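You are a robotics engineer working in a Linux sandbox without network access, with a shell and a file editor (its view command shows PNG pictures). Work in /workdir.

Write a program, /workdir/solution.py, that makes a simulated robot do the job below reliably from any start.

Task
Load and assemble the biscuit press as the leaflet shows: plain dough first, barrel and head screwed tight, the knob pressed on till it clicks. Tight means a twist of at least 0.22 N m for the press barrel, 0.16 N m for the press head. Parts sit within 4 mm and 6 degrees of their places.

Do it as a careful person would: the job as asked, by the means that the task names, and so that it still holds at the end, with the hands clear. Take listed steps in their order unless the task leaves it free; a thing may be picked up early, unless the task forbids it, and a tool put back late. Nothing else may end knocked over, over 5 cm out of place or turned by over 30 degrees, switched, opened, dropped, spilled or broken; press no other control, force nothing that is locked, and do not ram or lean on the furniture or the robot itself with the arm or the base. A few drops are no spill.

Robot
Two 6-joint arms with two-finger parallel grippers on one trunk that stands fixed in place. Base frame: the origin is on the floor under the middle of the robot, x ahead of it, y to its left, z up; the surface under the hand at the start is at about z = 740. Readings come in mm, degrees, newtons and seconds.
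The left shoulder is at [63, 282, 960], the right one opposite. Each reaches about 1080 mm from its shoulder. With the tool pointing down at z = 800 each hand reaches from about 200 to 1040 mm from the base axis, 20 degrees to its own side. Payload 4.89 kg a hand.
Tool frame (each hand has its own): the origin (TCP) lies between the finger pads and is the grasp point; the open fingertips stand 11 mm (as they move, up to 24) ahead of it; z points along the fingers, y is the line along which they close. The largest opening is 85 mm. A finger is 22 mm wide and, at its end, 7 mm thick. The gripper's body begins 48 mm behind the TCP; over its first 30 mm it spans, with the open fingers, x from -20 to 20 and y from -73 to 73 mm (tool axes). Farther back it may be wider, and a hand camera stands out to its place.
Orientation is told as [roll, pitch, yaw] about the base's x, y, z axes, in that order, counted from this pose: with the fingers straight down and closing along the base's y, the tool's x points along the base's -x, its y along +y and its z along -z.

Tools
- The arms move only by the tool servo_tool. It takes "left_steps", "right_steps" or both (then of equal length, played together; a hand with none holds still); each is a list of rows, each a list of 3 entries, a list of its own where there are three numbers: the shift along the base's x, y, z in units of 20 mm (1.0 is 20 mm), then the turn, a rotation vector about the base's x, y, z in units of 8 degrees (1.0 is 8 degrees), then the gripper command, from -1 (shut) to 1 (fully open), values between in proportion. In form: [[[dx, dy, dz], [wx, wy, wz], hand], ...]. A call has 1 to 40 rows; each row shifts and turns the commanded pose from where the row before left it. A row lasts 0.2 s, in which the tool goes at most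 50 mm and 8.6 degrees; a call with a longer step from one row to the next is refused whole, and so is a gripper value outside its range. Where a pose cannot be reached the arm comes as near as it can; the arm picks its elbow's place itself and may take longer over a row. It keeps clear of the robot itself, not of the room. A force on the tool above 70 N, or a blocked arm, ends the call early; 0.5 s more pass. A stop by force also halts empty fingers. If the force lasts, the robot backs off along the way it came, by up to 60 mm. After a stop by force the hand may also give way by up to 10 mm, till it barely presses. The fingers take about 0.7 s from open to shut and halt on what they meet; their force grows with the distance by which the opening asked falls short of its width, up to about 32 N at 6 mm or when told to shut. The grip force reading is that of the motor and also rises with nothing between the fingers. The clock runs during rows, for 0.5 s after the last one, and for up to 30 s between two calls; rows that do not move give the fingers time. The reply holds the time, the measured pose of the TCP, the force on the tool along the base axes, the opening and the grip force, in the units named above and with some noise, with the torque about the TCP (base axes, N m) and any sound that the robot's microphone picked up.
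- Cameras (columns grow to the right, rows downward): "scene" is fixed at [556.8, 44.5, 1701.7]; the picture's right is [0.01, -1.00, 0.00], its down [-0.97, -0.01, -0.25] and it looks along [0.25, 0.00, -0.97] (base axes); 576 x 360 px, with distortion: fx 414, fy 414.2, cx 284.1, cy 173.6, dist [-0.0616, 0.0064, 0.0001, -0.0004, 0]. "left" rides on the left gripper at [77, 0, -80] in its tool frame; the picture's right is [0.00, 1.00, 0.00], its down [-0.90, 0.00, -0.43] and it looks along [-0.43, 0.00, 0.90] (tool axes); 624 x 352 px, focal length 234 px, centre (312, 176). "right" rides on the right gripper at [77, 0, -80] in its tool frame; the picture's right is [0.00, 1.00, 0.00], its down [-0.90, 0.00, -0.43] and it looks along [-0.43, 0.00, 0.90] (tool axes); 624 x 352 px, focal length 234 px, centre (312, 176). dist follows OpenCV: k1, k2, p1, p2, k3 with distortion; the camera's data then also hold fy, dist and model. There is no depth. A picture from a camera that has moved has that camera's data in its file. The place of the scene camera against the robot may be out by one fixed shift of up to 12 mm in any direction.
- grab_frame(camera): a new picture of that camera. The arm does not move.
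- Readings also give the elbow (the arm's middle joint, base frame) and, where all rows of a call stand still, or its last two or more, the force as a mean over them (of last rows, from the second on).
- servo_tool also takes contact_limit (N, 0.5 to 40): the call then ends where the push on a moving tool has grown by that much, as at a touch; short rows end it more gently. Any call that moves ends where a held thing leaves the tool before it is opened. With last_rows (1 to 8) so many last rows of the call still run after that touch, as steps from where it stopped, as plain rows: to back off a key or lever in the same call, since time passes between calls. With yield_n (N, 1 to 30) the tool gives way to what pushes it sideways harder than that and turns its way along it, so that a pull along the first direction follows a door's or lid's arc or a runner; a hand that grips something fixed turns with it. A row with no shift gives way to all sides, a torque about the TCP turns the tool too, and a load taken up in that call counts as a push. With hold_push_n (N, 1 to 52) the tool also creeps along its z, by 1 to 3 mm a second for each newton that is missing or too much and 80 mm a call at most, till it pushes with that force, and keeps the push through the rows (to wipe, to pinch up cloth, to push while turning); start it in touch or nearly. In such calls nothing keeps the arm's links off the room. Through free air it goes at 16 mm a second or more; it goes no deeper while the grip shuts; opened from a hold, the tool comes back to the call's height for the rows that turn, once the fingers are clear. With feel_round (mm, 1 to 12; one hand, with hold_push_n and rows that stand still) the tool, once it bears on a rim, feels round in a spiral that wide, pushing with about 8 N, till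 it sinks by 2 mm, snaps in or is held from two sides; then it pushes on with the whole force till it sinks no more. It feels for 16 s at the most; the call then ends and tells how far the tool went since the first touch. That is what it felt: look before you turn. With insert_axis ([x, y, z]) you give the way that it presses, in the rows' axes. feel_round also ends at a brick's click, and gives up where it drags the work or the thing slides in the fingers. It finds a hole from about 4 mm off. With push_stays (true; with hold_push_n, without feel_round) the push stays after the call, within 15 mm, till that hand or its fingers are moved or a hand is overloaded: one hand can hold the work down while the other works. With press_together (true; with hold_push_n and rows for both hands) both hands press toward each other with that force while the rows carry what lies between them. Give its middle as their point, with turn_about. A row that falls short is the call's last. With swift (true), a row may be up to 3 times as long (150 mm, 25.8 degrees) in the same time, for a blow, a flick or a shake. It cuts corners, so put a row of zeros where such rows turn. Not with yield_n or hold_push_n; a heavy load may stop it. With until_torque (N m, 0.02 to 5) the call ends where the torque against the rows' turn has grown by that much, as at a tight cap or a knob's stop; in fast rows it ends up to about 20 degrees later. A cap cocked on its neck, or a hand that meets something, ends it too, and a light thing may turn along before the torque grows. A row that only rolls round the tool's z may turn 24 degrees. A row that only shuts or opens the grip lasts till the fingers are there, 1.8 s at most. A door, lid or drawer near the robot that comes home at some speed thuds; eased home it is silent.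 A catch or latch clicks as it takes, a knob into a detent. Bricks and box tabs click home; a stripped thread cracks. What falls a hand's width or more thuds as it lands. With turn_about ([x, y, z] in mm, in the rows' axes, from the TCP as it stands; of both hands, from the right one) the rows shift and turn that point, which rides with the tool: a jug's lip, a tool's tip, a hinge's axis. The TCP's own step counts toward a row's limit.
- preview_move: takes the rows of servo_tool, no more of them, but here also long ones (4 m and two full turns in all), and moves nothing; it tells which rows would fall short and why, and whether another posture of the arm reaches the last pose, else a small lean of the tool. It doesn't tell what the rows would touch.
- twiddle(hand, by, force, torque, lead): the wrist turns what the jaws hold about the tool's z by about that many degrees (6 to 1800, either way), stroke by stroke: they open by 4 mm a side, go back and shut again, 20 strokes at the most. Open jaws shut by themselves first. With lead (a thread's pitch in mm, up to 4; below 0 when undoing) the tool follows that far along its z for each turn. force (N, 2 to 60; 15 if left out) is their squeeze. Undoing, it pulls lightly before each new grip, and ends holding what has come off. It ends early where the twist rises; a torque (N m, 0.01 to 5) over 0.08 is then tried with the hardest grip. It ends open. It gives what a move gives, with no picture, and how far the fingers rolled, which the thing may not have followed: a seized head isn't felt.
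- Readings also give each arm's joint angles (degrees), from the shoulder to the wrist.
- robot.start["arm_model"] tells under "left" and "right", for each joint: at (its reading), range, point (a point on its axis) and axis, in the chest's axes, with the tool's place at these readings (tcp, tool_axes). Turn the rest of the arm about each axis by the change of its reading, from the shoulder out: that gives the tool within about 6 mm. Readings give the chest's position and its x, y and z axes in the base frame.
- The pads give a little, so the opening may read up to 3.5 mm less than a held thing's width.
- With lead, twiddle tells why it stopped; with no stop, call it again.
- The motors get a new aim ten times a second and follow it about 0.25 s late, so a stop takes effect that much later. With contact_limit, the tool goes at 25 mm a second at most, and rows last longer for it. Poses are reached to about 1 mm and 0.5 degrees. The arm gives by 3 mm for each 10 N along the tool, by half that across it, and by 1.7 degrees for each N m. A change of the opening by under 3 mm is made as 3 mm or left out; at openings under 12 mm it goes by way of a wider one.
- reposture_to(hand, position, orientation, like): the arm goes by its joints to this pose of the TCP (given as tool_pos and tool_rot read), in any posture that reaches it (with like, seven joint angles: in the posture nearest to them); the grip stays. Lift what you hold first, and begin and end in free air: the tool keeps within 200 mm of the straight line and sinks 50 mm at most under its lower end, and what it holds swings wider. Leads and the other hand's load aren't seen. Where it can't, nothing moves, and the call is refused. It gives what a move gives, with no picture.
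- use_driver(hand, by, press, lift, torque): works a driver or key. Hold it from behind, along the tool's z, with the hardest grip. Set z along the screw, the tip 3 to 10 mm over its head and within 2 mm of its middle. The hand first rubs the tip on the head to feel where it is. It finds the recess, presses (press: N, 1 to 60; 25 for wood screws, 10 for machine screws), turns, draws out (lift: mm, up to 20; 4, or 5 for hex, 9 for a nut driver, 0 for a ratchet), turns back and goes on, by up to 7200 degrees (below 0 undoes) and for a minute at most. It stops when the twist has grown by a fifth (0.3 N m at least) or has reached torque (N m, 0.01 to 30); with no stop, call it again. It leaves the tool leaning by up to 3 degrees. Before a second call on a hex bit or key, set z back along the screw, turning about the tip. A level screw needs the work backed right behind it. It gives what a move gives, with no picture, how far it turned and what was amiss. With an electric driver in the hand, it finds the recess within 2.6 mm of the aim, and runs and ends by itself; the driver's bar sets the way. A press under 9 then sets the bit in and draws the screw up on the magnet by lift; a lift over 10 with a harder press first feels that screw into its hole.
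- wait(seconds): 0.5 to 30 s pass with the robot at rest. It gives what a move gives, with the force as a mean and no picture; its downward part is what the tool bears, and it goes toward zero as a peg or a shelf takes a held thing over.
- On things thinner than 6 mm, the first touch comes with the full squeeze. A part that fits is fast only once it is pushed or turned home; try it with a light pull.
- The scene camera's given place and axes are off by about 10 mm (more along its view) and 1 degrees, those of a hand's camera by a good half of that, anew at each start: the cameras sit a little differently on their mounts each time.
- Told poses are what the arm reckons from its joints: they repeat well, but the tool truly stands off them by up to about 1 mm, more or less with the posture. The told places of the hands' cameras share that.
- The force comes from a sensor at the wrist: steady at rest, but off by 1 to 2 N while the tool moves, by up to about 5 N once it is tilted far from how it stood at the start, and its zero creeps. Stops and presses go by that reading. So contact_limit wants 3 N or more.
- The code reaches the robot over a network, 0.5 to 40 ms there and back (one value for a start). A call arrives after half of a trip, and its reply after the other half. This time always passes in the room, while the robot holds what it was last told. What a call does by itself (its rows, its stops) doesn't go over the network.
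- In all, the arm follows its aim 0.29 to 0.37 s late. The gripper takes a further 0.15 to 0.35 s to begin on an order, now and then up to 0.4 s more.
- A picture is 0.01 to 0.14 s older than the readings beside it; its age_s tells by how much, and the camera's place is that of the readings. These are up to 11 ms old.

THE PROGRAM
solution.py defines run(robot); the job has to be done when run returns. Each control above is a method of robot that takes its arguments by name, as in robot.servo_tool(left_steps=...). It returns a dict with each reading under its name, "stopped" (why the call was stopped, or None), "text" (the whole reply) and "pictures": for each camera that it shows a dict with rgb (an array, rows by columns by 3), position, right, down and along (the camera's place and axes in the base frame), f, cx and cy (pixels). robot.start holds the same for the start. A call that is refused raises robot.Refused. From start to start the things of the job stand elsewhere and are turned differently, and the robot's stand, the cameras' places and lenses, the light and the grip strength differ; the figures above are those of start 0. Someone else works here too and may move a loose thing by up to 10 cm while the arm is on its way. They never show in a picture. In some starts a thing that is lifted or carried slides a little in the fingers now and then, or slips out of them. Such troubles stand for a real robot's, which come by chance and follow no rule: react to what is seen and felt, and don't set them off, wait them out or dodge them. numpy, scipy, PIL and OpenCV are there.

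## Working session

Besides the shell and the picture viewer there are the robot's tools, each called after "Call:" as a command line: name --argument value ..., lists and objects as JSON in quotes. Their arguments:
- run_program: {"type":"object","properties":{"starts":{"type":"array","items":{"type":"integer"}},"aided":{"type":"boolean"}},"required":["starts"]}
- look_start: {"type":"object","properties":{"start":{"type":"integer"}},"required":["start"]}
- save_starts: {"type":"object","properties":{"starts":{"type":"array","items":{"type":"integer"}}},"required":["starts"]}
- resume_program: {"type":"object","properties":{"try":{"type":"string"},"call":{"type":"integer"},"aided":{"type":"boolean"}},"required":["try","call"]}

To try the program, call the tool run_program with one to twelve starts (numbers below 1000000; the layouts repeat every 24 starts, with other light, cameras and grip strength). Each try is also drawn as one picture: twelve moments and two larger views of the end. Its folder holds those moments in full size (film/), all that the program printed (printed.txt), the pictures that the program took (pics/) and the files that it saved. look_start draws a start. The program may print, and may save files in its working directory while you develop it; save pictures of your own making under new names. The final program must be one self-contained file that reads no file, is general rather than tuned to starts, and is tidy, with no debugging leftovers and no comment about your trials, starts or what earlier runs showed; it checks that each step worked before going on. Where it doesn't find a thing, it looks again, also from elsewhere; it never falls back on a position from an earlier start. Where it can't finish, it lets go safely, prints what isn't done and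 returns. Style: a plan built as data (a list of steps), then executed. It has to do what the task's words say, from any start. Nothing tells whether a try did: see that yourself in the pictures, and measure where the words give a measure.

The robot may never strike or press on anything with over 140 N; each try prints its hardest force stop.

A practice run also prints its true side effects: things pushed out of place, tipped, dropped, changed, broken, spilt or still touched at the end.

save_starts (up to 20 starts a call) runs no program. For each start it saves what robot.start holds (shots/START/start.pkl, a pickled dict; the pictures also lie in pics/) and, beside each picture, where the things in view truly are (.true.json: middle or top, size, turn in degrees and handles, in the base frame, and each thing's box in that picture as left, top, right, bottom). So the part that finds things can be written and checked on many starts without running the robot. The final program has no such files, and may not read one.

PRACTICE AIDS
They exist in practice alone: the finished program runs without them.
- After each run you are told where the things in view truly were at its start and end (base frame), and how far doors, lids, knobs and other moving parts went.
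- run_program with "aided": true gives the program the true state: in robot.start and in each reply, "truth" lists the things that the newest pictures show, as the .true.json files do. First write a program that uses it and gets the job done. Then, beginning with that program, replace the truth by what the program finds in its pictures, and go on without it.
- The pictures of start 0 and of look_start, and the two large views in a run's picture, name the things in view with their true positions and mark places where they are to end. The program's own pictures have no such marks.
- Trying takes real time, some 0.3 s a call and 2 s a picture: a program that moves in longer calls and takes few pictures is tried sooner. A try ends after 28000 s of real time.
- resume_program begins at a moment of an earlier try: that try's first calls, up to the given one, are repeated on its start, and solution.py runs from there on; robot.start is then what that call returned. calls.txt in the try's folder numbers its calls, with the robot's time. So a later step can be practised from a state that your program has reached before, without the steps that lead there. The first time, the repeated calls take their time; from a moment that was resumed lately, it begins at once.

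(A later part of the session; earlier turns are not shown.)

View /workdir/m0.png

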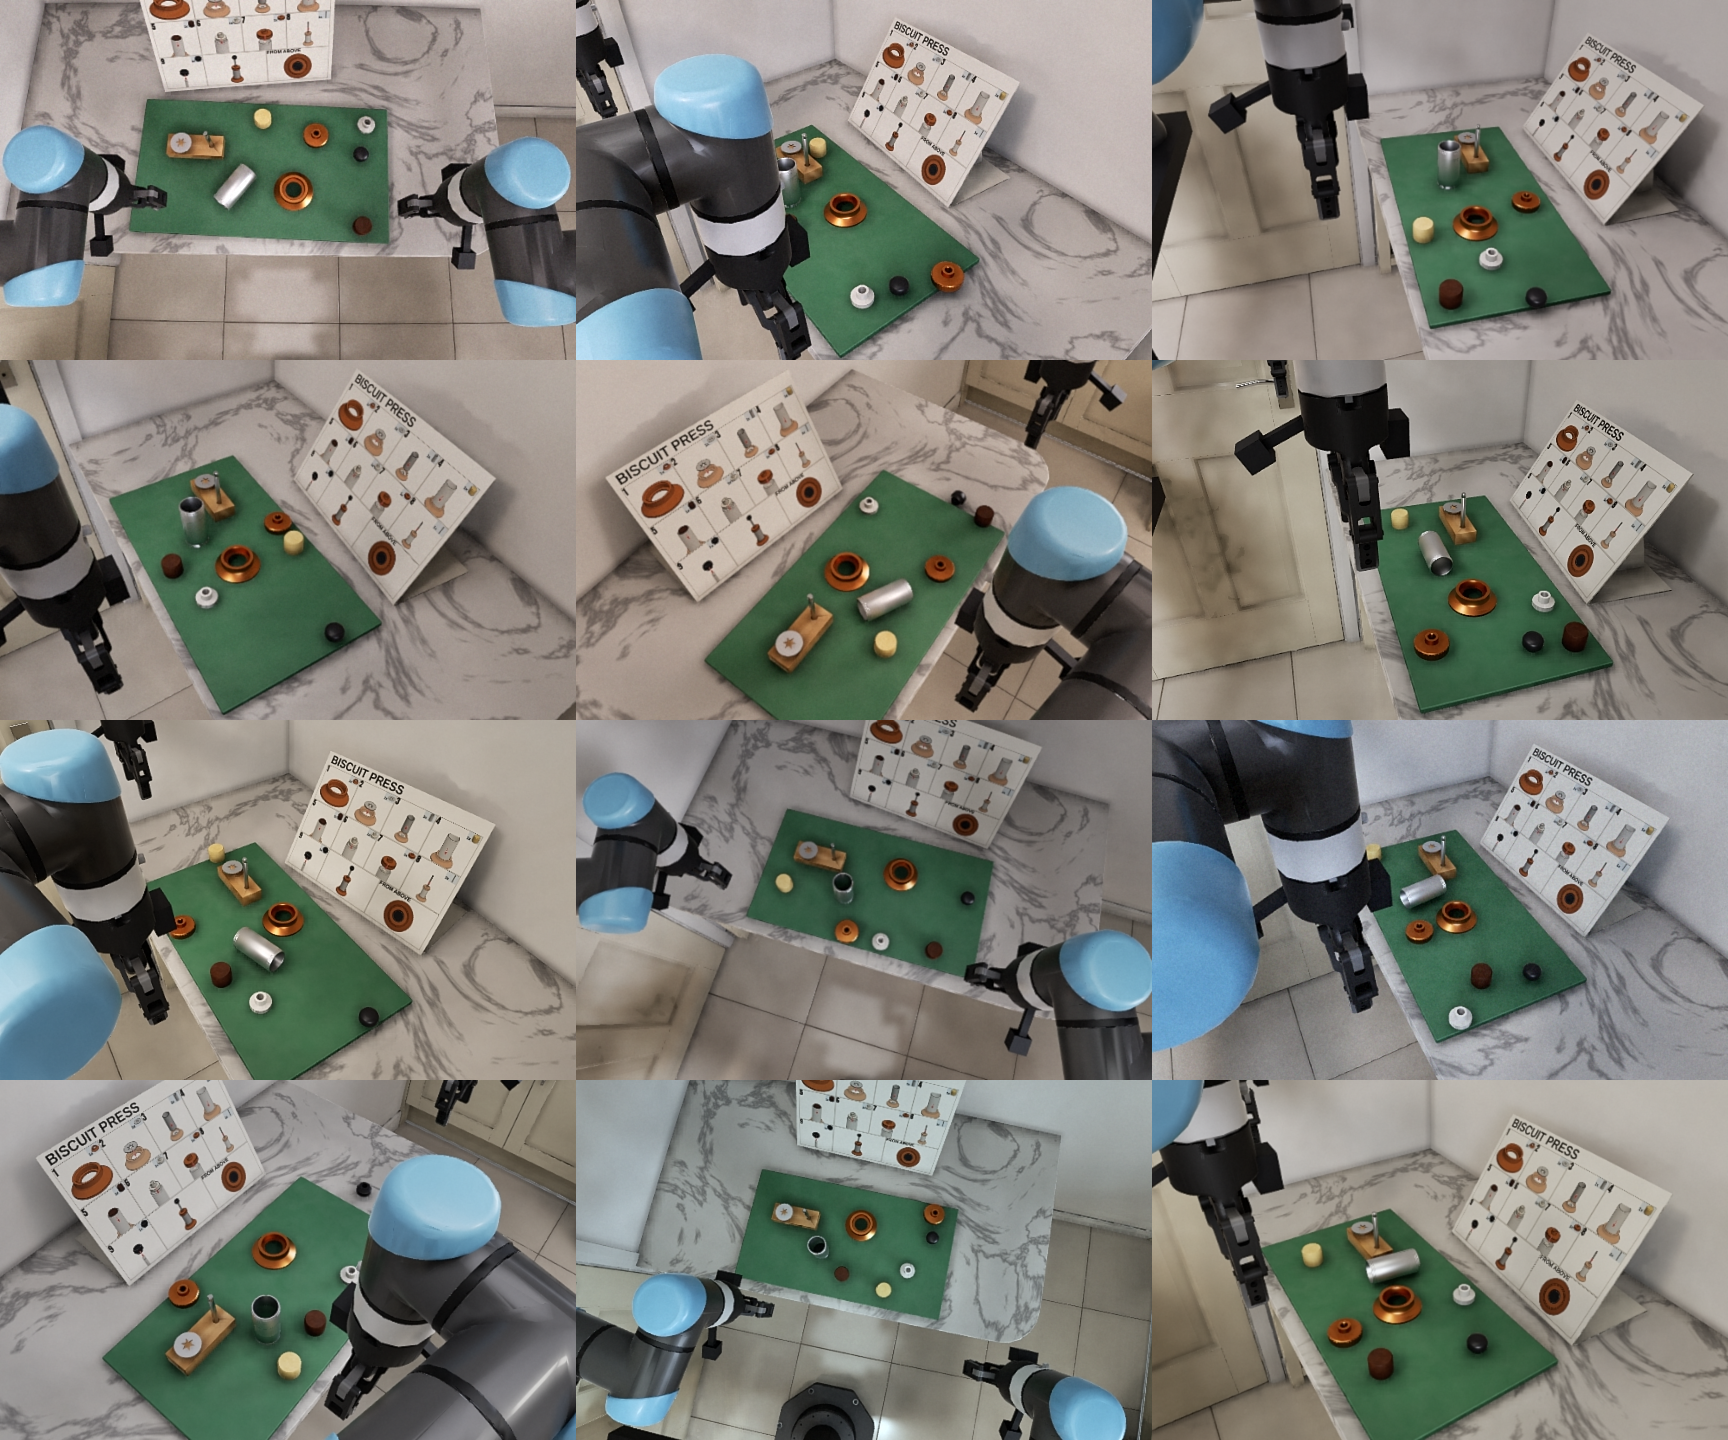

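View /workdir/m1.png

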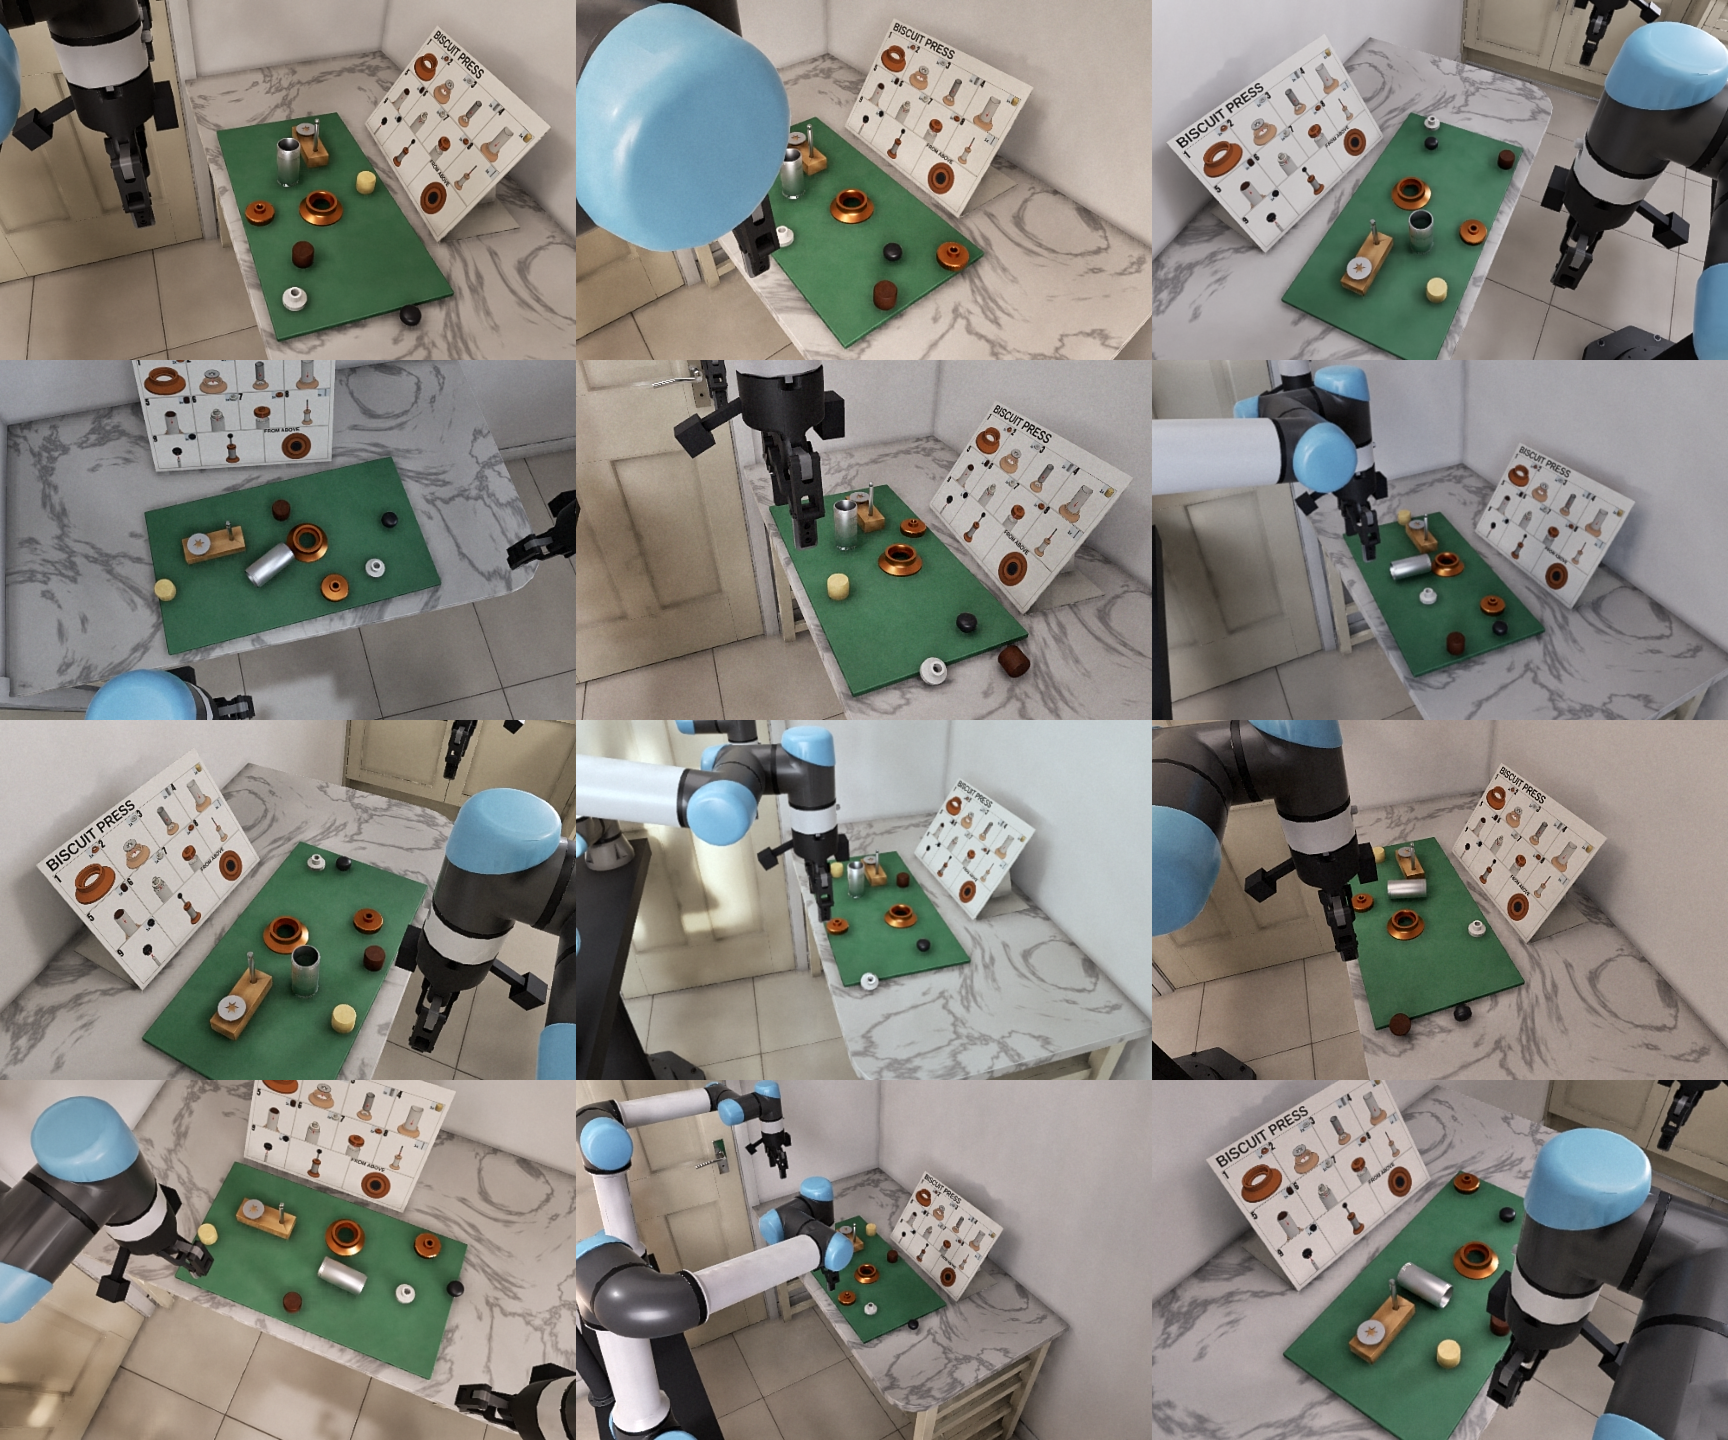

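```bash
mkdir -p /workdir/dev; cd /workdir; cat > dev/base.py <<'EOF'
import numpy as np, cv2, math, pickle
from scipy.spatial.transform import Rotation as Rot
R0=np.diag([-1.,1.,-1.])
def rpy(r,p,y): return Rot.from_euler('xyz',[r,p,y],degrees=True).as_matrix()@R0
def rv(v): return Rot.from_rotvec(np.asarray(v,float),degrees=True).as_matrix()
class Arm:
    def __init__(s,robot,side):
        s.r=robot; s.side=side; s.last=robot.start; s.g=1.0
        s.upd(robot.start)
    def upd(s,rep):
        s.last=rep; s.p=np.array(rep[s.side+'_tool_pos'],float); s.R=rpy(*rep[s.side+'_tool_rot'])
        return rep
    def servo(s,rows,**k):
        rep=s.r.servo_tool(**{s.side+'_steps':rows},**k); s.upd(rep)
        print(s.side,'t',rep['time_s'],'p',rep[s.side+'_tool_pos'],'rot',rep[s.side+'_tool_rot'],'F',rep[s.side+'_contact_force'],'T',rep[s.side+'_torque'],'w',rep[s.side+'_gripper_width'],'gf',rep[s.side+'_grasp_force'],'stop',rep['stopped'],'pics',list(rep.get('pictures',{})))
        return rep
    def go(s,p=None,R=None,g=None,step=40,rstep=8,**k):
        p=s.p if p is None else np.array(p,float); R=s.R if R is None else R
        if g is not None: s.g=g
        d=p-s.p; w=Rot.from_matrix(R@s.R.T).as_rotvec(degrees=True)
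        n=max(1,int(np.ceil(max(np.linalg.norm(d)/step,np.linalg.norm(w)/rstep))))
        rows=[[(d/n/20).tolist(),(w/n/8).tolist(),s.g]]*n
        for i in range(0,n,40): rep=s.servo(rows[i:i+40],**k)
        return rep
    def grip(s,w):
        s.g=float(np.clip(w/42.5-1,-1,1))
        return s.servo([[[0,0,0],[0,0,0],s.g]])
    def snap(s,name=None):
        rep=s.r.grab_frame(camera=s.side)
        pic=rep['pictures'][s.side]
        if name: pickle.dump((pic,{k:v for k,v in rep.items() if k!='pictures'}),open(name+'.pkl','wb'))
        return pic
def look_R(yaw,pitch): return rpy(0,pitch,yaw)
EOF
cat dev/base.py > solution.py; cat >> solution.py <<'EOF'
def run(robot):
    L=Arm(robot,'left'); R=Arm(robot,'right')
    rep=L.go([850,130,1020],rpy(0,-25,0)); print(rep['text'])
    L.snap('a1')
    rep=L.go([1000,200,1000],rpy(0,-40,0))
    L.snap('a2')
    rep=L.go([1000,50,1000],rpy(0,-40,0))
    L.snap('a3')
    rep=L.go([980,50,880],rpy(0,-40,0))
    L.snap('a4')
    rep=L.go([980,200,880],rpy(0,-40,0))
    L.snap('a5')
    print(robot.grab_frame(camera='scene')['text'])
EOF
```

```text
(no output)
```

Call:
run_program --starts '[0]' --aided true

```text
start 0: the program ran to its end; ended at 10 s after 11 calls; force stops 0; side effects: none; picture: runs/003_start0/film.png
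truly, at the start (base frame, mm): biscuit press foot middle [757.0, 8.0, 765.0], turned 174.0 degrees; star disc middle [859.0, 270.0, 793.0], turned -92.0 degrees; plain dough log middle [930.0, 83.0, 769.0], turned -39.0 degrees; cocoa dough log middle [675.0, -147.0, 769.0], turned -2.0 degrees; press piston middle [922.0, -167.0, 765.0], turned -106.0 degrees; press rod middle [857.0, 200.0, 813.0], turned -92.0 degrees; press barrel middle [761.0, 142.0, 776.0], turned 52.0 degrees; press head middle [892.0, -44.0, 765.0], turned -43.0 degrees; press knob middle [846.0, -151.0, 764.0], turned -56.0 degrees; beech holder middle [858.0, 240.0, 772.0], turned -92.0 degrees; green prep board middle [813.0, 81.0, 746.0], turned -92.0 degrees
truly, at the end (base frame, mm): biscuit press foot middle [757.0, 8.0, 765.0], turned 174.0 degrees; star disc middle [859.0, 270.0, 793.0], turned -92.0 degrees; plain dough log middle [930.0, 83.0, 769.0], turned -39.0 degrees; cocoa dough log middle [675.0, -147.0, 769.0], turned -2.0 degrees; press piston middle [922.0, -167.0, 765.0], turned -106.0 degrees; press rod middle [857.0, 200.0, 813.0], turned -92.0 degrees; press barrel middle [761.0, 142.0, 776.0], turned 52.0 degrees; press head middle [892.0, -44.0, 765.0], turned -43.0 degrees; press knob middle [846.0, -151.0, 764.0], turned -56.0 degrees; biscuit press leaflet middle [1125.0, 133.0, 873.0], turned -85.0 degrees; beech holder middle [858.0, 240.0, 772.0], turned -92.0 degrees; green prep board middle [813.0, 81.0, 746.0], turned -92.0 degrees
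left t 2.1 p [849.4, 129.7, 1019.8] rot [0.3, -24.7, 0.0] F [-0.7, -0.3, -0.4] T [0.03, -0.1, -0.01] w 85.1 gf 0.0 stop None pics []
time_s: 2.1
left_tool_pos: [849.4, 129.7, 1019.8]
left_tool_rot: [0.3, -24.7, 0.0]
left_contact_force: [-0.7, -0.3, -0.4]
left_torque: [0.03, -0.1, -0.01]
left_gripper_width: 85.1
left_grasp_force: 0.0
left_joint angles: [12.6, 38.3, 0.0, 65.6, 128.1, 95.5, 11.5]
left_elbow: [315.9, 356.0, 1293.1]
right_tool_pos: [669.2, -224.0, 1013.9]
right_tool_rot: [0.0, -0.1, 0.0]
right_contact_force: [-0.1, 0.6, -0.4]
right_torque: [-0.08, -0.03, 0.0]
right_gripper_width: 85.1
right_grasp_force: 0.0
right_joint angles: [5.8, 20.2, 0.0, 85.0, 105.4, 90.0, 5.7]
right_elbow: [205.8, -398.0, 1358.9]
left joints allow a turn about the tool's z of: [180.0, -160.0]
chest position: [0.1, -0.0, 959.9]
chest axes: [[1.0, -0.0001, 0.0], [0.0001, 1.0, 0.0], [0.0, 0.0, 1.0]]
left t 3.8 p [1000.1, 200.5, 1000.2] rot [0.0, -39.9, 0.1] F [-1.5, 0.1, -0.4] T [-0.01, -0.2, -0.02] w 85.1 gf 0.0 stop None pics []
left t 6.2 p [1000.4, 51.2, 999.5] rot [-0.2, -40.5, 0.2] F [-1.8, -0.6, -0.9] T [0.06, -0.26, 0.03] w 85.1 gf 0.1 stop None pics []
left t 8.7 p [980.4, 48.7, 880.6] rot [-0.2, -40.0, -0.3] F [-1.7, -0.2, -0.9] T [0.02, -0.27, 0.01] w 85.1 gf 0.1 stop None pics []
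left t 10.2 p [979.8, 200.3, 879.6] rot [-0.2, -39.7, 0.1] F [-1.4, -1.2, -1.1] T [0.14, -0.24, 0.09] w 85.1 gf 0.1 stop None pics []
taken
```

```bash
cd /workdir; ls -R runs/003_start0; cat runs/003_start0/calls.txt; python3 -c "
import pickle,cv2,numpy as np
ims=[cv2.resize(pickle.load(open(f'runs/003_start0/a{i}.pkl','rb'))[0]['rgb'][::-1,::-1,::-1],None,fx=1.5,fy=1.5,interpolation=cv2.INTER_CUBIC) for i in range(1,6)]
ims.append(ims[0]*0)
cv2.imwrite('v.png',np.vstack([np.hstack(ims[i:i+2]) for i in (0,2,4)]))
"
```

```text
runs/003_start0:
a1.pkl
a2.pkl
a3.pkl
a4.pkl
a5.pkl
calls.txt
film
film.png
pics
printed.txt
solution.py

runs/003_start0/film:
00_0s.png
01_0s.png
02_6s.png
03_6s.png
04_6s.png
05_6s.png
06_10s.png
07_10s.png
08_10s.png
09_10s.png
10_10s.png
11_10s.png

runs/003_start0/pics:
000_left.json
000_left.png
000_right.json
000_right.png
000_scene.json
000_scene.png
002_left.json
002_left.png
004_left.json
004_left.png
007_left.json
007_left.png
009_left.json
009_left.png
011_left.json
011_left.png
012_scene.json
012_scene.png
1 2.1 s servo_tool
2 2.1 s grab_frame
3 3.8 s servo_tool
4 3.8 s grab_frame
5 6.2 s servo_tool
6 6.2 s grab_frame
7 8.7 s servo_tool
8 8.7 s grab_frame
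9 10.2 s servo_tool
10 10.2 s grab_frame
11 10.2 s grab_frame
```

View /workdir/v.png

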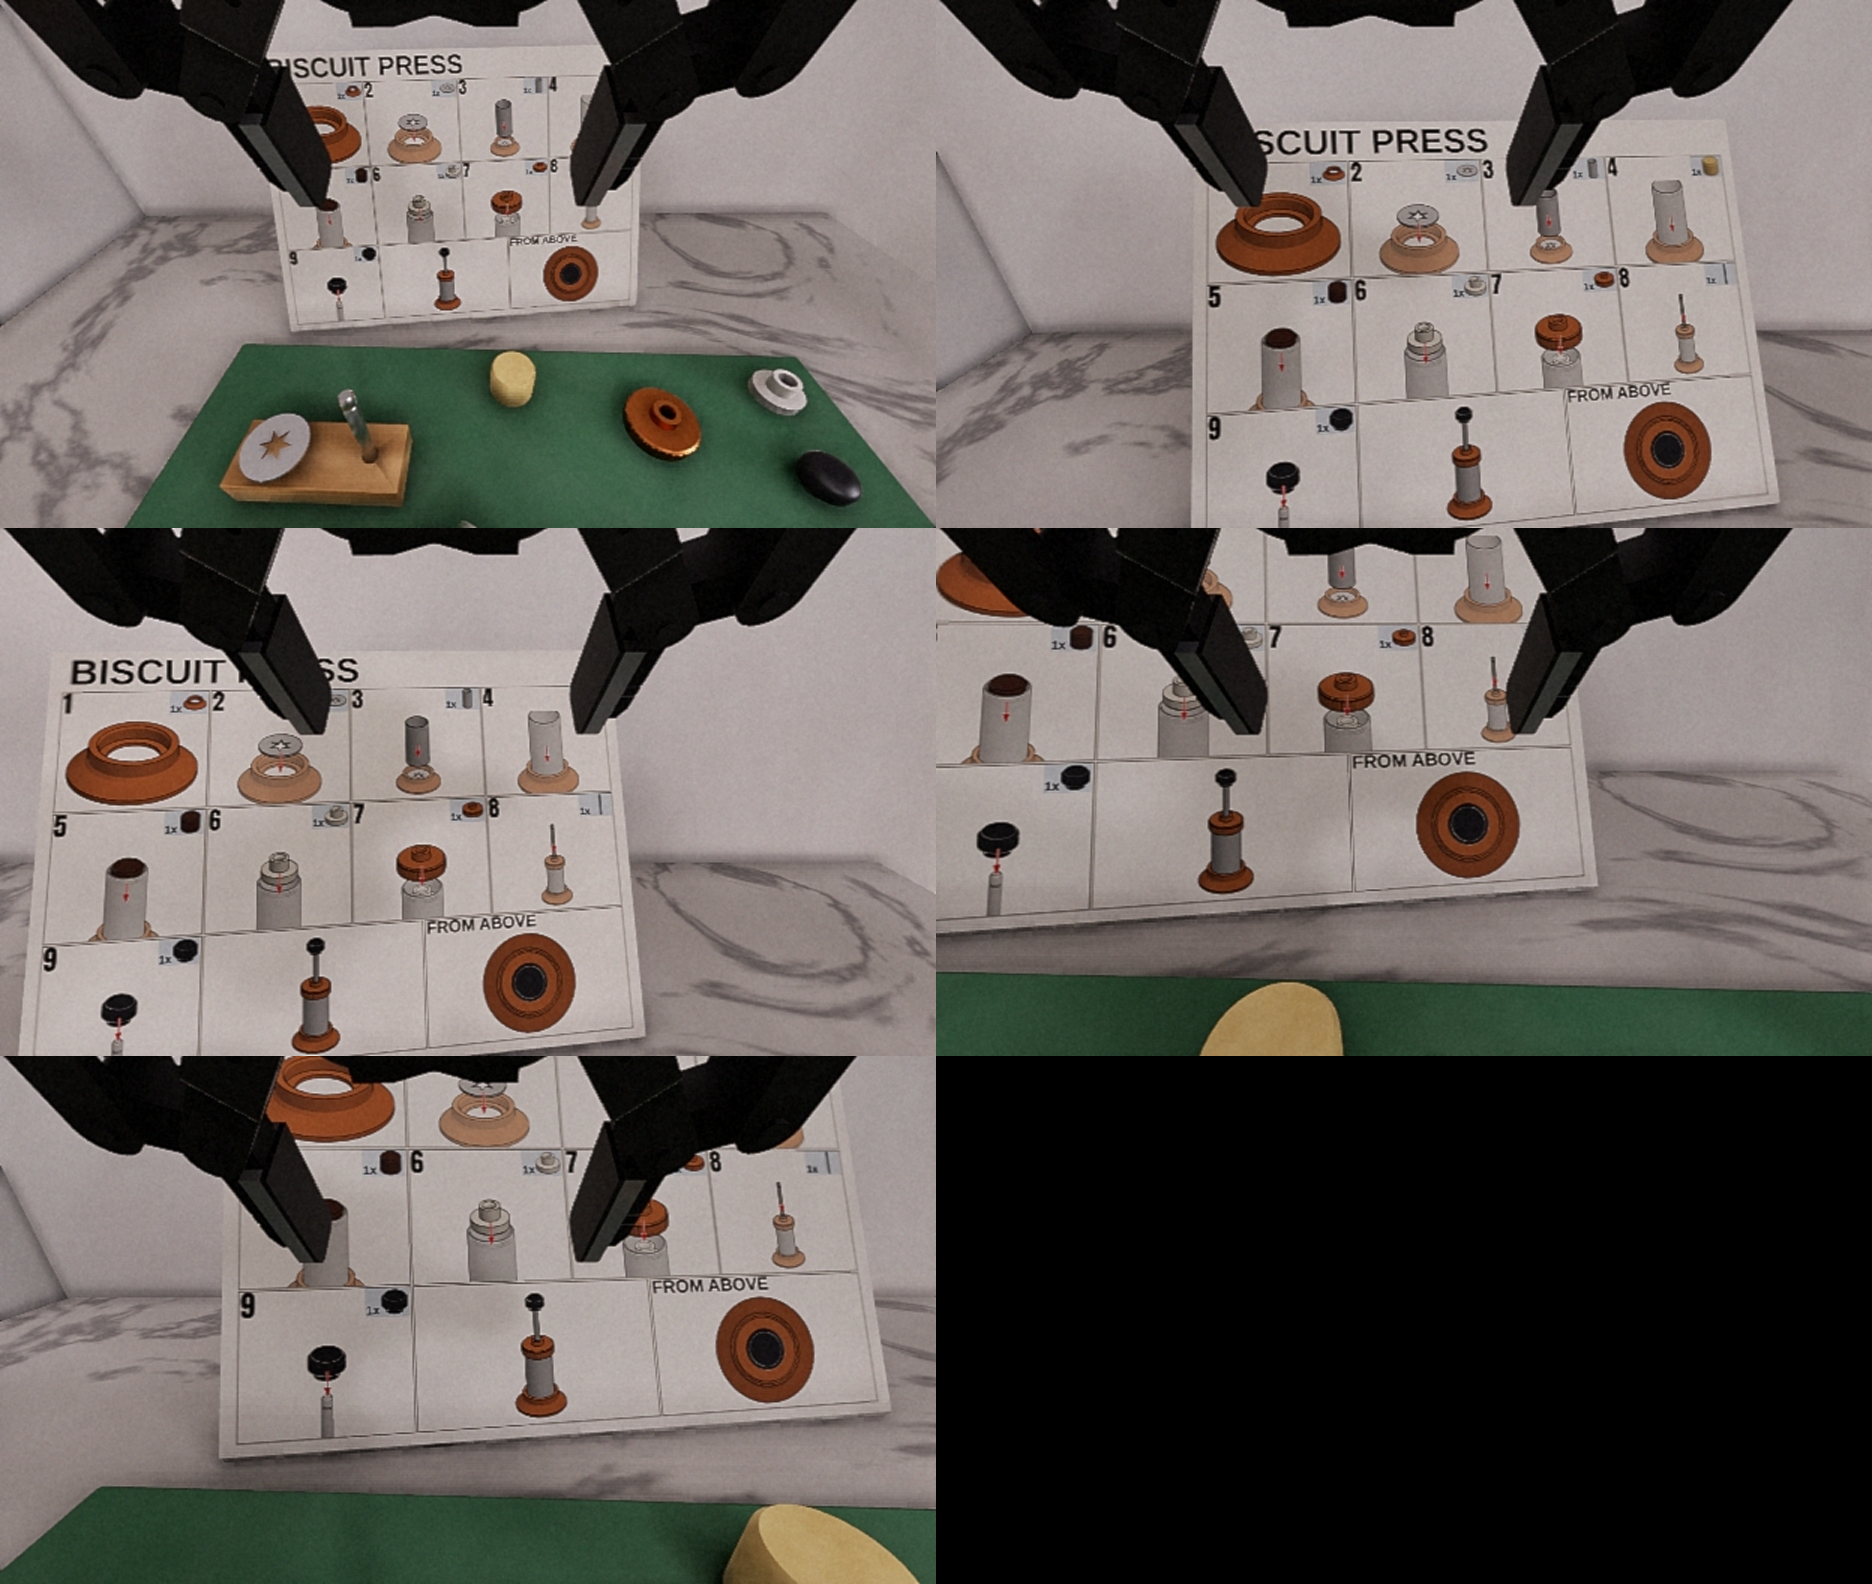

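```bash
cd /workdir; cat >> dev/base.py <<'EOF'
CAM=np.array([77.,0,-80]); ALONG=np.array([-0.4315,0,0.9021])
def view(A,target,dist,yaw,pitch,name=None,up=900):
    R=rpy(0,pitch,yaw); c=np.array(target,float)-dist*(R@ALONG); p=c-R@CAM
    if up and np.linalg.norm((p-A.p)[:2])>20:
        if A.p[2]<up: A.go([A.p[0],A.p[1],up])
        A.go([p[0],p[1],max(up,p[2])],R)
    A.go(p,R)
    return A.snap(name)
EOF
cat dev/base.py > solution.py; cat >> solution.py <<'EOF'
def run(robot):
    L=Arm(robot,'left'); R=Arm(robot,'right')
    view(R,[757,8,775],135,0,25.5,'a1')
    view(R,[757,8,775],135,0,-15,'a2')
    view(R,[892,-44,770],135,0,25.5,'a3')
    view(R,[892,-44,770],135,0,-20,'a4')
    view(R,[922,-167,770],135,0,25.5,'a5')
    view(R,[922,-167,770],140,0,-20,'a6')
    view(R,[846,-151,770],140,0,-30,'a7')
    view(R,[761,142,776],170,52,-25,'a8')
    R.go([R.p[0],R.p[1],950]);R.go([669,-300,1000],rpy(0,0,0))
    view(L,[761,142,776],150,-38,10,'a9')
    view(L,[761,142,776],190,-128,-10,'a10',up=950)
    view(L,[859,255,793],160,-30,10,'a11',up=950)
    view(L,[857,200,830],180,0,-30,'a12',up=950)
EOF
cat > dev/mont.py <<'EOF'
import sys,pickle,cv2,numpy as np,glob,re
d=sys.argv[1]; names=sys.argv[2].split(','); sc=float(sys.argv[3]) if len(sys.argv)>3 else 1; cols=int(sys.argv[4]) if len(sys.argv)>4 else 3
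crop=[int(x) for x in sys.argv[5].split(',')] if len(sys.argv)>5 else None
ims=[]
for n in names:
    if n[0].isdigit(): im=cv2.imread(glob.glob(f'{d}/pics/{n}*.png')[0])
    else: im=pickle.load(open(f'{d}/{n}.pkl','rb'))[0]['rgb'][:,:,::-1]
    if crop: im=im[crop[1]:crop[3],crop[0]:crop[2]]
    else: im=cv2.resize(im,(624,352))
    im=cv2.resize(im,None,fx=sc,fy=sc,interpolation=cv2.INTER_CUBIC); cv2.putText(im,n,(5,18),0,0.6,(0,255,255),1); ims.append(im)
while len(ims)%cols: ims.append(ims[0]*0)
cv2.imwrite('/workdir/v.png',np.vstack([np.hstack(ims[i:i+cols]) for i in range(0,len(ims),cols)]))
EOF
```

```text
(no output)
```

Call:
run_program --starts '[0]'

```text
start 0: the program ran to its end; ended at 56 s after 48 calls; force stops 0; side effects: none; picture: runs/004_start0/film.png
truly, at the start (base frame, mm): biscuit press foot middle [757.0, 8.0, 765.0], turned 174.0 degrees; star disc middle [859.0, 270.0, 793.0], turned -92.0 degrees; plain dough log middle [930.0, 83.0, 769.0], turned -39.0 degrees; cocoa dough log middle [675.0, -147.0, 769.0], turned -2.0 degrees; press piston middle [922.0, -167.0, 765.0], turned -106.0 degrees; press rod middle [857.0, 200.0, 813.0], turned -92.0 degrees; press barrel middle [761.0, 142.0, 776.0], turned 52.0 degrees; press head middle [892.0, -44.0, 765.0], turned -43.0 degrees; press knob middle [846.0, -151.0, 764.0], turned -56.0 degrees; beech holder middle [858.0, 240.0, 772.0], turned -92.0 degrees; green prep board middle [813.0, 81.0, 746.0], turned -92.0 degrees
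truly, at the end (base frame, mm): biscuit press foot middle [757.0, 8.0, 765.0], turned 174.0 degrees; star disc middle [859.0, 270.0, 793.0], turned -92.0 degrees; plain dough log middle [930.0, 83.0, 769.0], turned -39.0 degrees; cocoa dough log middle [675.0, -147.0, 769.0], turned -2.0 degrees; press piston middle [922.0, -167.0, 765.0], turned -106.0 degrees; press rod middle [857.0, 198.0, 813.0], turned -94.0 degrees; press barrel middle [774.0, 160.0, 777.0], turned 52.0 degrees; press head middle [892.0, -44.0, 765.0], turned -43.0 degrees; press knob middle [846.0, -151.0, 764.0], turned -56.0 degrees; beech holder middle [858.0, 240.0, 772.0], turned -92.0 degrees; green prep board middle [813.0, 81.0, 746.0], turned -92.0 degrees; biscuit press leaflet middle [1125.0, 133.0, 873.0], turned -85.0 degrees
t [0.0, -20.0, -0.1] F [1.2, 1.3, -1.8] T [-0.16, 0.08, -0.08] w 85.1 gf 0.0 stop None pics []
right t 26.4 p [837.2, -151.1, 899.9] rot [0.3, -30.0, -0.2] F [1.2, 1.6, -2.3] T [-0.19, 0.01, -0.13] w 85.1 gf 0.2 stop None pics []
right t 27.8 p [837.9, -150.8, 818.3] rot [-0.2, -29.8, 0.0] F [1.0, 1.7, -2.5] T [-0.22, -0.03, -0.14] w 85.1 gf 0.1 stop None pics []
right t 29.1 p [838.0, -150.9, 900.1] rot [-0.3, -29.8, 0.1] F [1.6, 2.5, -2.1] T [-0.31, 0.07, -0.19] w 85.1 gf 0.0 stop None pics []
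right t 31.4 p [743.0, 120.2, 900.8] rot [0.0, -25.1, 52.2] F [1.0, 1.8, -0.9] T [-0.14, 0.11, -0.01] w 85.1 gf 0.0 stop None pics []
right t 32.5 p [744.1, 120.4, 843.9] rot [0.1, -25.1, 52.2] F [0.7, 1.8, -1.2] T [-0.15, 0.07, -0.04] w 85.1 gf 0.0 stop None pics []
right t 33.8 p [744.4, 120.5, 949.6] rot [0.0, -25.1, 52.2] F [1.1, 1.3, -1.0] T [-0.08, 0.11, 0.0] w 85.1 gf 0.1 stop None pics []
right t 36.7 p [668.2, -300.0, 1000.6] rot [0.0, 0.1, -0.2] F [-0.3, 0.3, 0.0] T [-0.06, -0.02, 0.0] w 85.1 gf 0.1 stop None pics []
left t 38.6 p [777.9, 128.6, 899.7] rot [0.2, 10.1, -38.0] F [-0.4, -0.7, 0.3] T [0.07, -0.04, -0.02] w 85.1 gf 0.0 stop None pics []
left t 39.9 p [778.4, 128.6, 828.5] rot [-0.2, 9.9, -37.9] F [-0.9, 0.0, 0.8] T [-0.01, -0.13, 0.0] w 85.1 gf 0.0 stop None pics []
left t 41.4 p [777.6, 128.6, 950.0] rot [-0.3, 9.8, -37.9] F [0.2, -0.4, 0.2] T [0.06, 0.03, -0.01] w 85.1 gf 0.1 stop None pics []
left t 44.5 p [774.7, 158.7, 950.3] rot [0.3, -9.9, -128.1] F [0.1, -0.1, -0.2] T [0.0, 0.0, -0.02] w 85.1 gf 0.0 stop None pics []
left t 45.8 p [774.1, 158.6, 864.9] rot [0.1, -10.0, -128.0] F [-0.5, 0.2, 0.0] T [-0.04, -0.09, 0.01] w 85.1 gf 0.1 stop None pics []
left t 47.1 p [774.0, 158.8, 949.9] rot [0.1, -10.0, -128.0] F [-0.5, 0.1, -0.1] T [-0.03, -0.08, 0.0] w 85.1 gf 0.0 stop None pics []
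left t 50.4 p [874.4, 245.3, 950.6] rot [-0.2, 10.2, -30.0] F [-0.7, -0.5, 0.6] T [0.08, -0.11, -0.02] w 85.1 gf 0.0 stop None pics []
left t 51.7 p [877.5, 242.0, 871.0] rot [-1.4, 8.8, -30.2] F [-3.0, -7.2, 31.3] T [-0.99, 0.13, 0.0] w 83.6 gf 0.1 stop None pics []
left t 52.8 p [876.6, 246.1, 933.3] rot [0.0, 9.9, -30.0] F [-1.4, 0.0, 0.8] T [0.0, -0.19, -0.02] w 85.1 gf 0.0 stop None pics []
left t 54.9 p [814.7, 199.7, 950.3] rot [0.0, -30.1, 0.1] F [-1.6, -0.1, -0.5] T [0.03, -0.22, -0.01] w 85.1 gf 0.0 stop None pics []
left t 56.0 p [815.7, 200.1, 900.7] rot [0.1, -30.0, 0.1] F [-0.8, -0.6, -0.2] T [0.07, -0.13, 0.05] w 85.1 gf 0.1 stop None pics []
```

```bash
cd /workdir; python3 dev/mont.py runs/004_start0 a1,a2,a3,a4,a5,a6,a7,a8,a9,a10,a11,a12 2.2 4 202,76,422,276
```

```text
(no output)
```

View /workdir/v.png

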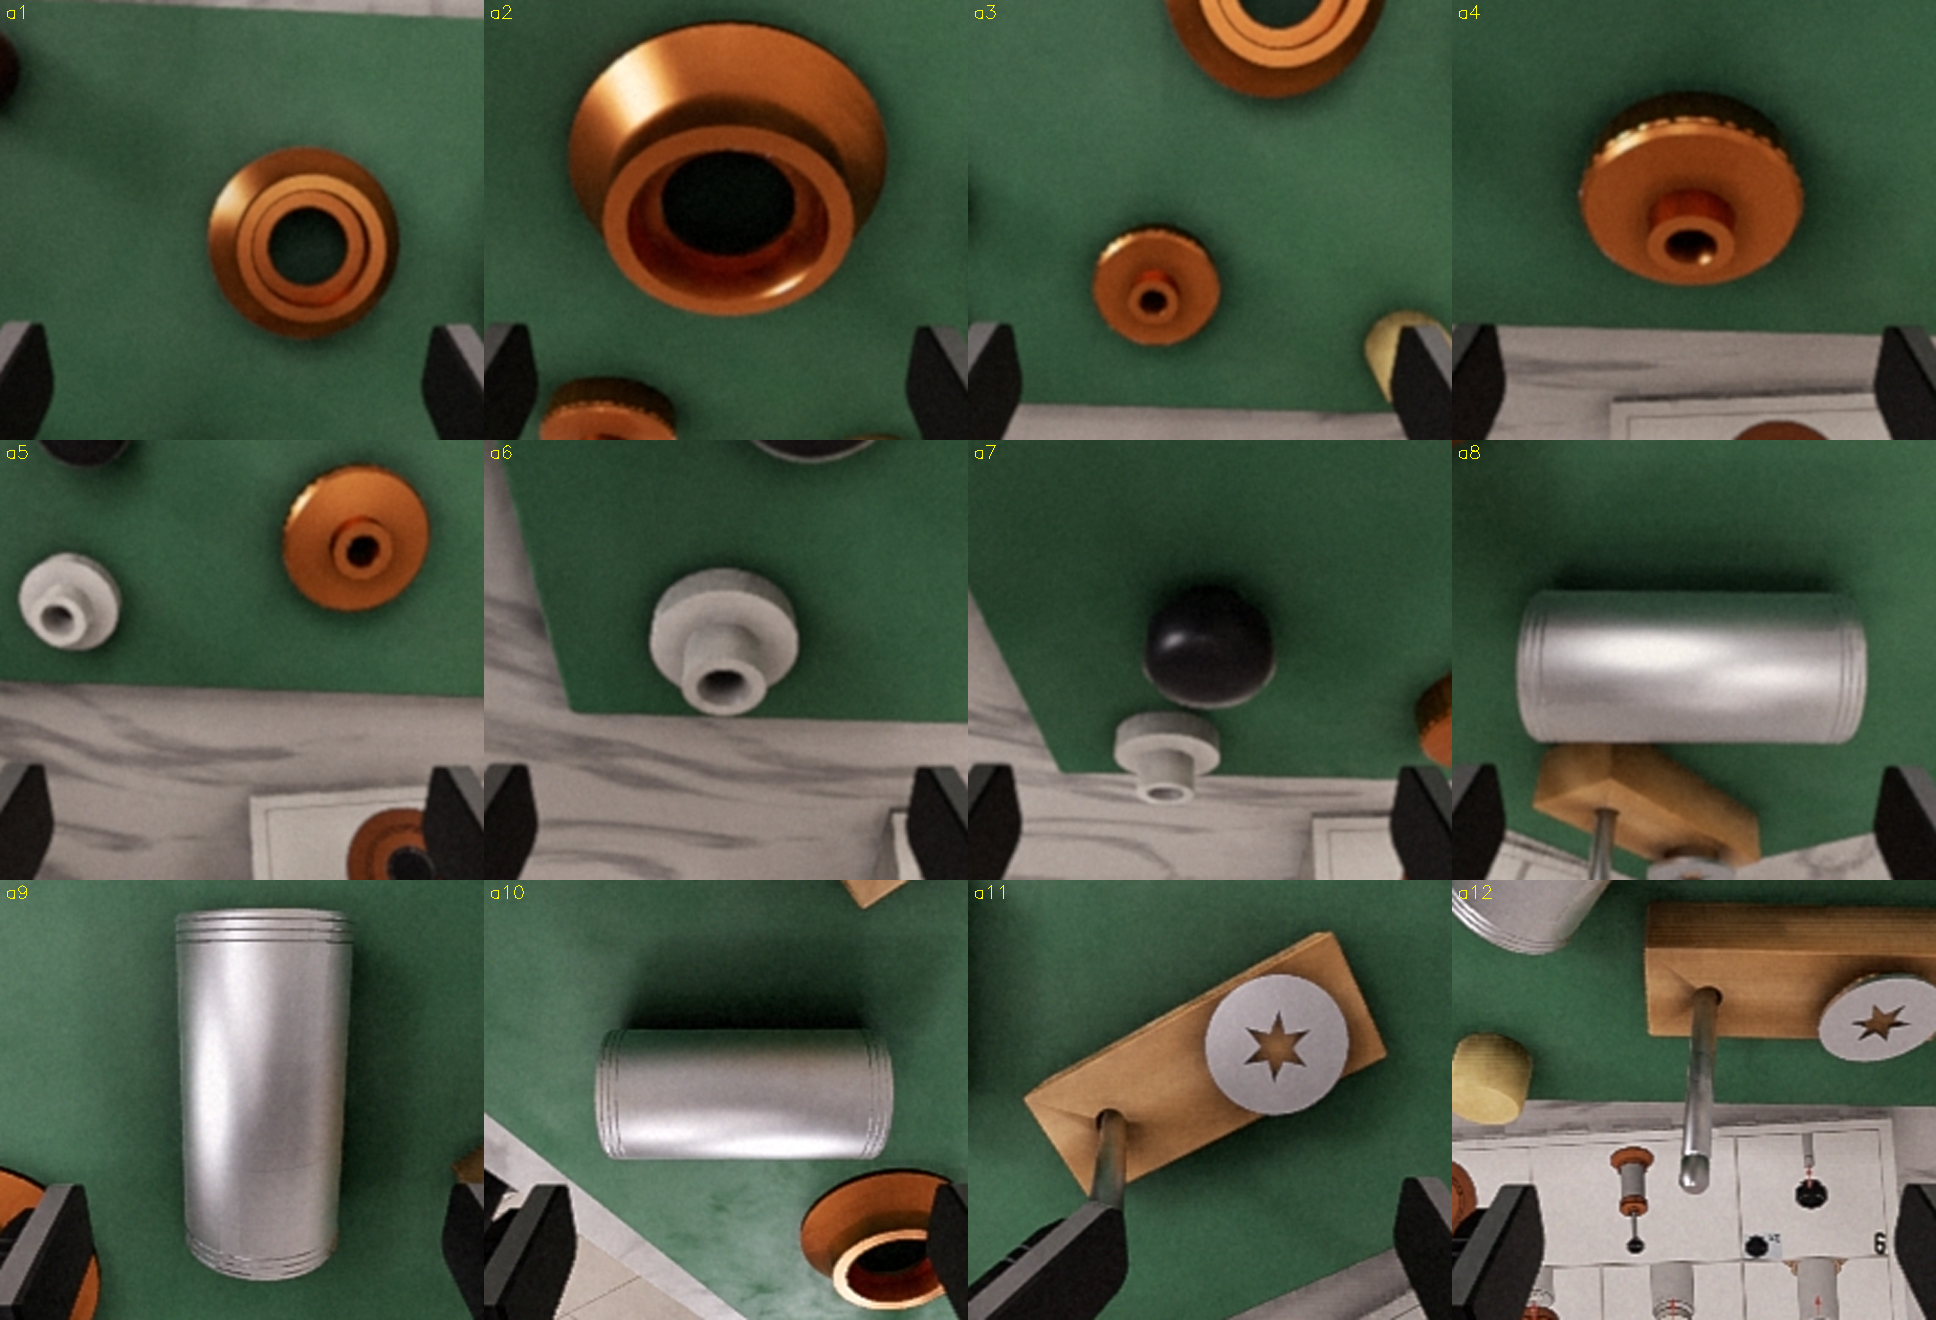

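```bash
cd /workdir; head -30 runs/004_start0/printed.txt
```

```text
right t 2.4 p [772.3, -27.9, 917.6] rot [0.1, 21.1, 0.1] F [-1.9, -0.1, 1.8] T [0.0, -0.37, 0.01] w 85.1 gf 0.1 stop None pics []
right t 3.3 p [773.5, -22.8, 898.1] rot [0.1, 21.7, 0.1] F [-1.7, -0.6, 1.1] T [0.06, -0.32, 0.0] w 85.1 gf 0.0 stop None pics []
right t 4.2 p [773.6, -22.8, 900.2] rot [0.2, 21.6, 0.1] F [-1.5, -0.5, 1.5] T [0.05, -0.31, 0.0] w 85.1 gf 0.1 stop None pics []
right t 5.9 p [764.5, 8.3, 899.7] rot [-0.1, -14.6, 0.0] F [0.8, 1.0, -1.2] T [-0.15, 0.07, -0.05] w 85.1 gf 0.1 stop None pics []
right t 7.0 p [764.1, 7.6, 820.3] rot [-0.1, -15.1, 0.0] F [0.7, 1.0, -0.8] T [-0.13, 0.08, -0.03] w 85.1 gf 0.1 stop None pics []
right t 8.2 p [763.8, 7.6, 900.0] rot [-0.1, -15.2, 0.0] F [0.5, 1.1, -1.3] T [-0.16, 0.02, -0.06] w 85.1 gf 0.1 stop None pics []
right t 9.8 p [847.2, -19.4, 900.3] rot [0.5, 5.5, -0.1] F [-0.2, -0.2, 0.6] T [0.03, -0.03, 0.01] w 85.1 gf 0.1 stop None pics []
right t 10.6 p [848.3, -20.4, 898.0] rot [0.4, 5.5, -0.1] F [-0.5, 0.1, 0.2] T [-0.03, -0.07, 0.0] w 85.1 gf 0.0 stop None pics []
right t 11.6 p [846.9, -20.1, 900.1] rot [0.4, 5.5, -0.1] F [-0.4, 0.2, 0.6] T [-0.03, -0.07, 0.01] w 85.1 gf 0.2 stop None pics []
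right t 13.1 p [895.9, -44.6, 899.9] rot [-0.2, -19.6, 0.0] F [0.9, 1.0, -1.3] T [-0.13, 0.07, -0.07] w 85.1 gf 0.0 stop None pics []
right t 14.3 p [895.6, -43.9, 815.8] rot [-0.1, -20.1, 0.0] F [0.2, 1.2, -1.5] T [-0.15, -0.03, -0.07] w 85.1 gf 0.1 stop None pics []
right t 15.7 p [895.4, -44.0, 900.0] rot [-0.1, -20.1, 0.0] F [0.9, 1.5, -2.0] T [-0.19, 0.05, -0.09] w 85.1 gf 0.1 stop None pics []
right t 17.2 p [918.6, -90.2, 899.9] rot [0.1, -3.1, 0.0] F [0.0, 1.0, -0.2] T [-0.14, 0.0, 0.0] w 85.1 gf 0.0 stop None pics []
right t 18.3 p [918.3, -92.2, 897.4] rot [0.2, -2.7, 0.1] F [0.3, 0.2, 0.1] T [-0.04, 0.04, 0.01] w 85.1 gf 0.1 stop None pics []
right t 19.2 p [917.8, -92.1, 900.1] rot [0.2, -2.7, 0.1] F [-0.1, 0.6, -0.6] T [-0.08, -0.01, -0.02] w 85.1 gf 0.0 stop None pics []
right t 21.6 p [922.8, -166.3, 899.6] rot [0.0, -20.0, -0.1] F [0.7, 1.2, -1.9] T [-0.15, 0.02, -0.08] w 85.1 gf 0.1 stop None pics []
right t 23.8 p [921.1, -167.4, 819.8] rot [0.0, -20.0, -0.1] F [0.6, 1.5, -1.2] T [-0.19, 0.04, -0.08] w 85.1 gf 0.0 stop None pics []
right t 25.1 p [920.5, -167.7, 899.4] rot [0.0, -20.0, -0.1] F [1.2, 1.3, -1.8] T [-0.16, 0.08, -0.08] w 85.1 gf 0.0 stop None pics []
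right t 26.4 p [837.2, -151.1, 899.9] rot [0.3, -30.0, -0.2] F [1.2, 1.6, -2.3] T [-0.19, 0.01, -0.13] w 85.1 gf 0.2 stop None pics []
right t 27.8 p [837.9, -150.8, 818.3] rot [-0.2, -29.8, 0.0] F [1.0, 1.7, -2.5] T [-0.22, -0.03, -0.14] w 85.1 gf 0.1 stop None pics []
right t 29.1 p [838.0, -150.9, 900.1] rot [-0.3, -29.8, 0.1] F [1.6, 2.5, -2.1] T [-0.31, 0.07, -0.19] w 85.1 gf 0.0 stop None pics []
right t 31.4 p [743.0, 120.2, 900.8] rot [0.0, -25.1, 52.2] F [1.0, 1.8, -0.9] T [-0.14, 0.11, -0.01] w 85.1 gf 0.0 stop None pics []
right t 32.5 p [744.1, 120.4, 843.9] rot [0.1, -25.1, 52.2] F [0.7, 1.8, -1.2] T [-0.15, 0.07, -0.04] w 85.1 gf 0.0 stop None pics []
right t 33.8 p [744.4, 120.5, 949.6] rot [0.0, -25.1, 52.2] F [1.1, 1.3, -1.0] T [-0.08, 0.11, 0.0] w 85.1 gf 0.1 stop None pics []
right t 36.7 p [668.2, -300.0, 1000.6] rot [0.0, 0.1, -0.2] F [-0.3, 0.3, 0.0] T [-0.06, -0.02, 0.0] w 85.1 gf 0.1 stop None pics []
left t 38.6 p [777.9, 128.6, 899.7] rot [0.2, 10.1, -38.0] F [-0.4, -0.7, 0.3] T [0.07, -0.04, -0.02] w 85.1 gf 0.0 stop None pics []
left t 39.9 p [778.4, 128.6, 828.5] rot [-0.2, 9.9, -37.9] F [-0.9, 0.0, 0.8] T [-0.01, -0.13, 0.0] w 85.1 gf 0.0 stop None pics []
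left t 41.4 p [777.6, 128.6, 950.0] rot [-0.3, 9.8, -37.9] F [0.2, -0.4, 0.2] T [0.06, 0.03, -0.01] w 85.1 gf 0.1 stop None pics []
left t 44.5 p [774.7, 158.7, 950.3] rot [0.3, -9.9, -128.1] F [0.1, -0.1, -0.2] T [0.0, 0.0, -0.02] w 85.1 gf 0.0 stop None pics []
left t 45.8 p [774.1, 158.6, 864.9] rot [0.1, -10.0, -128.0] F [-0.5, 0.2, 0.0] T [-0.04, -0.09, 0.01] w 85.1 gf 0.1 stop None pics []
```

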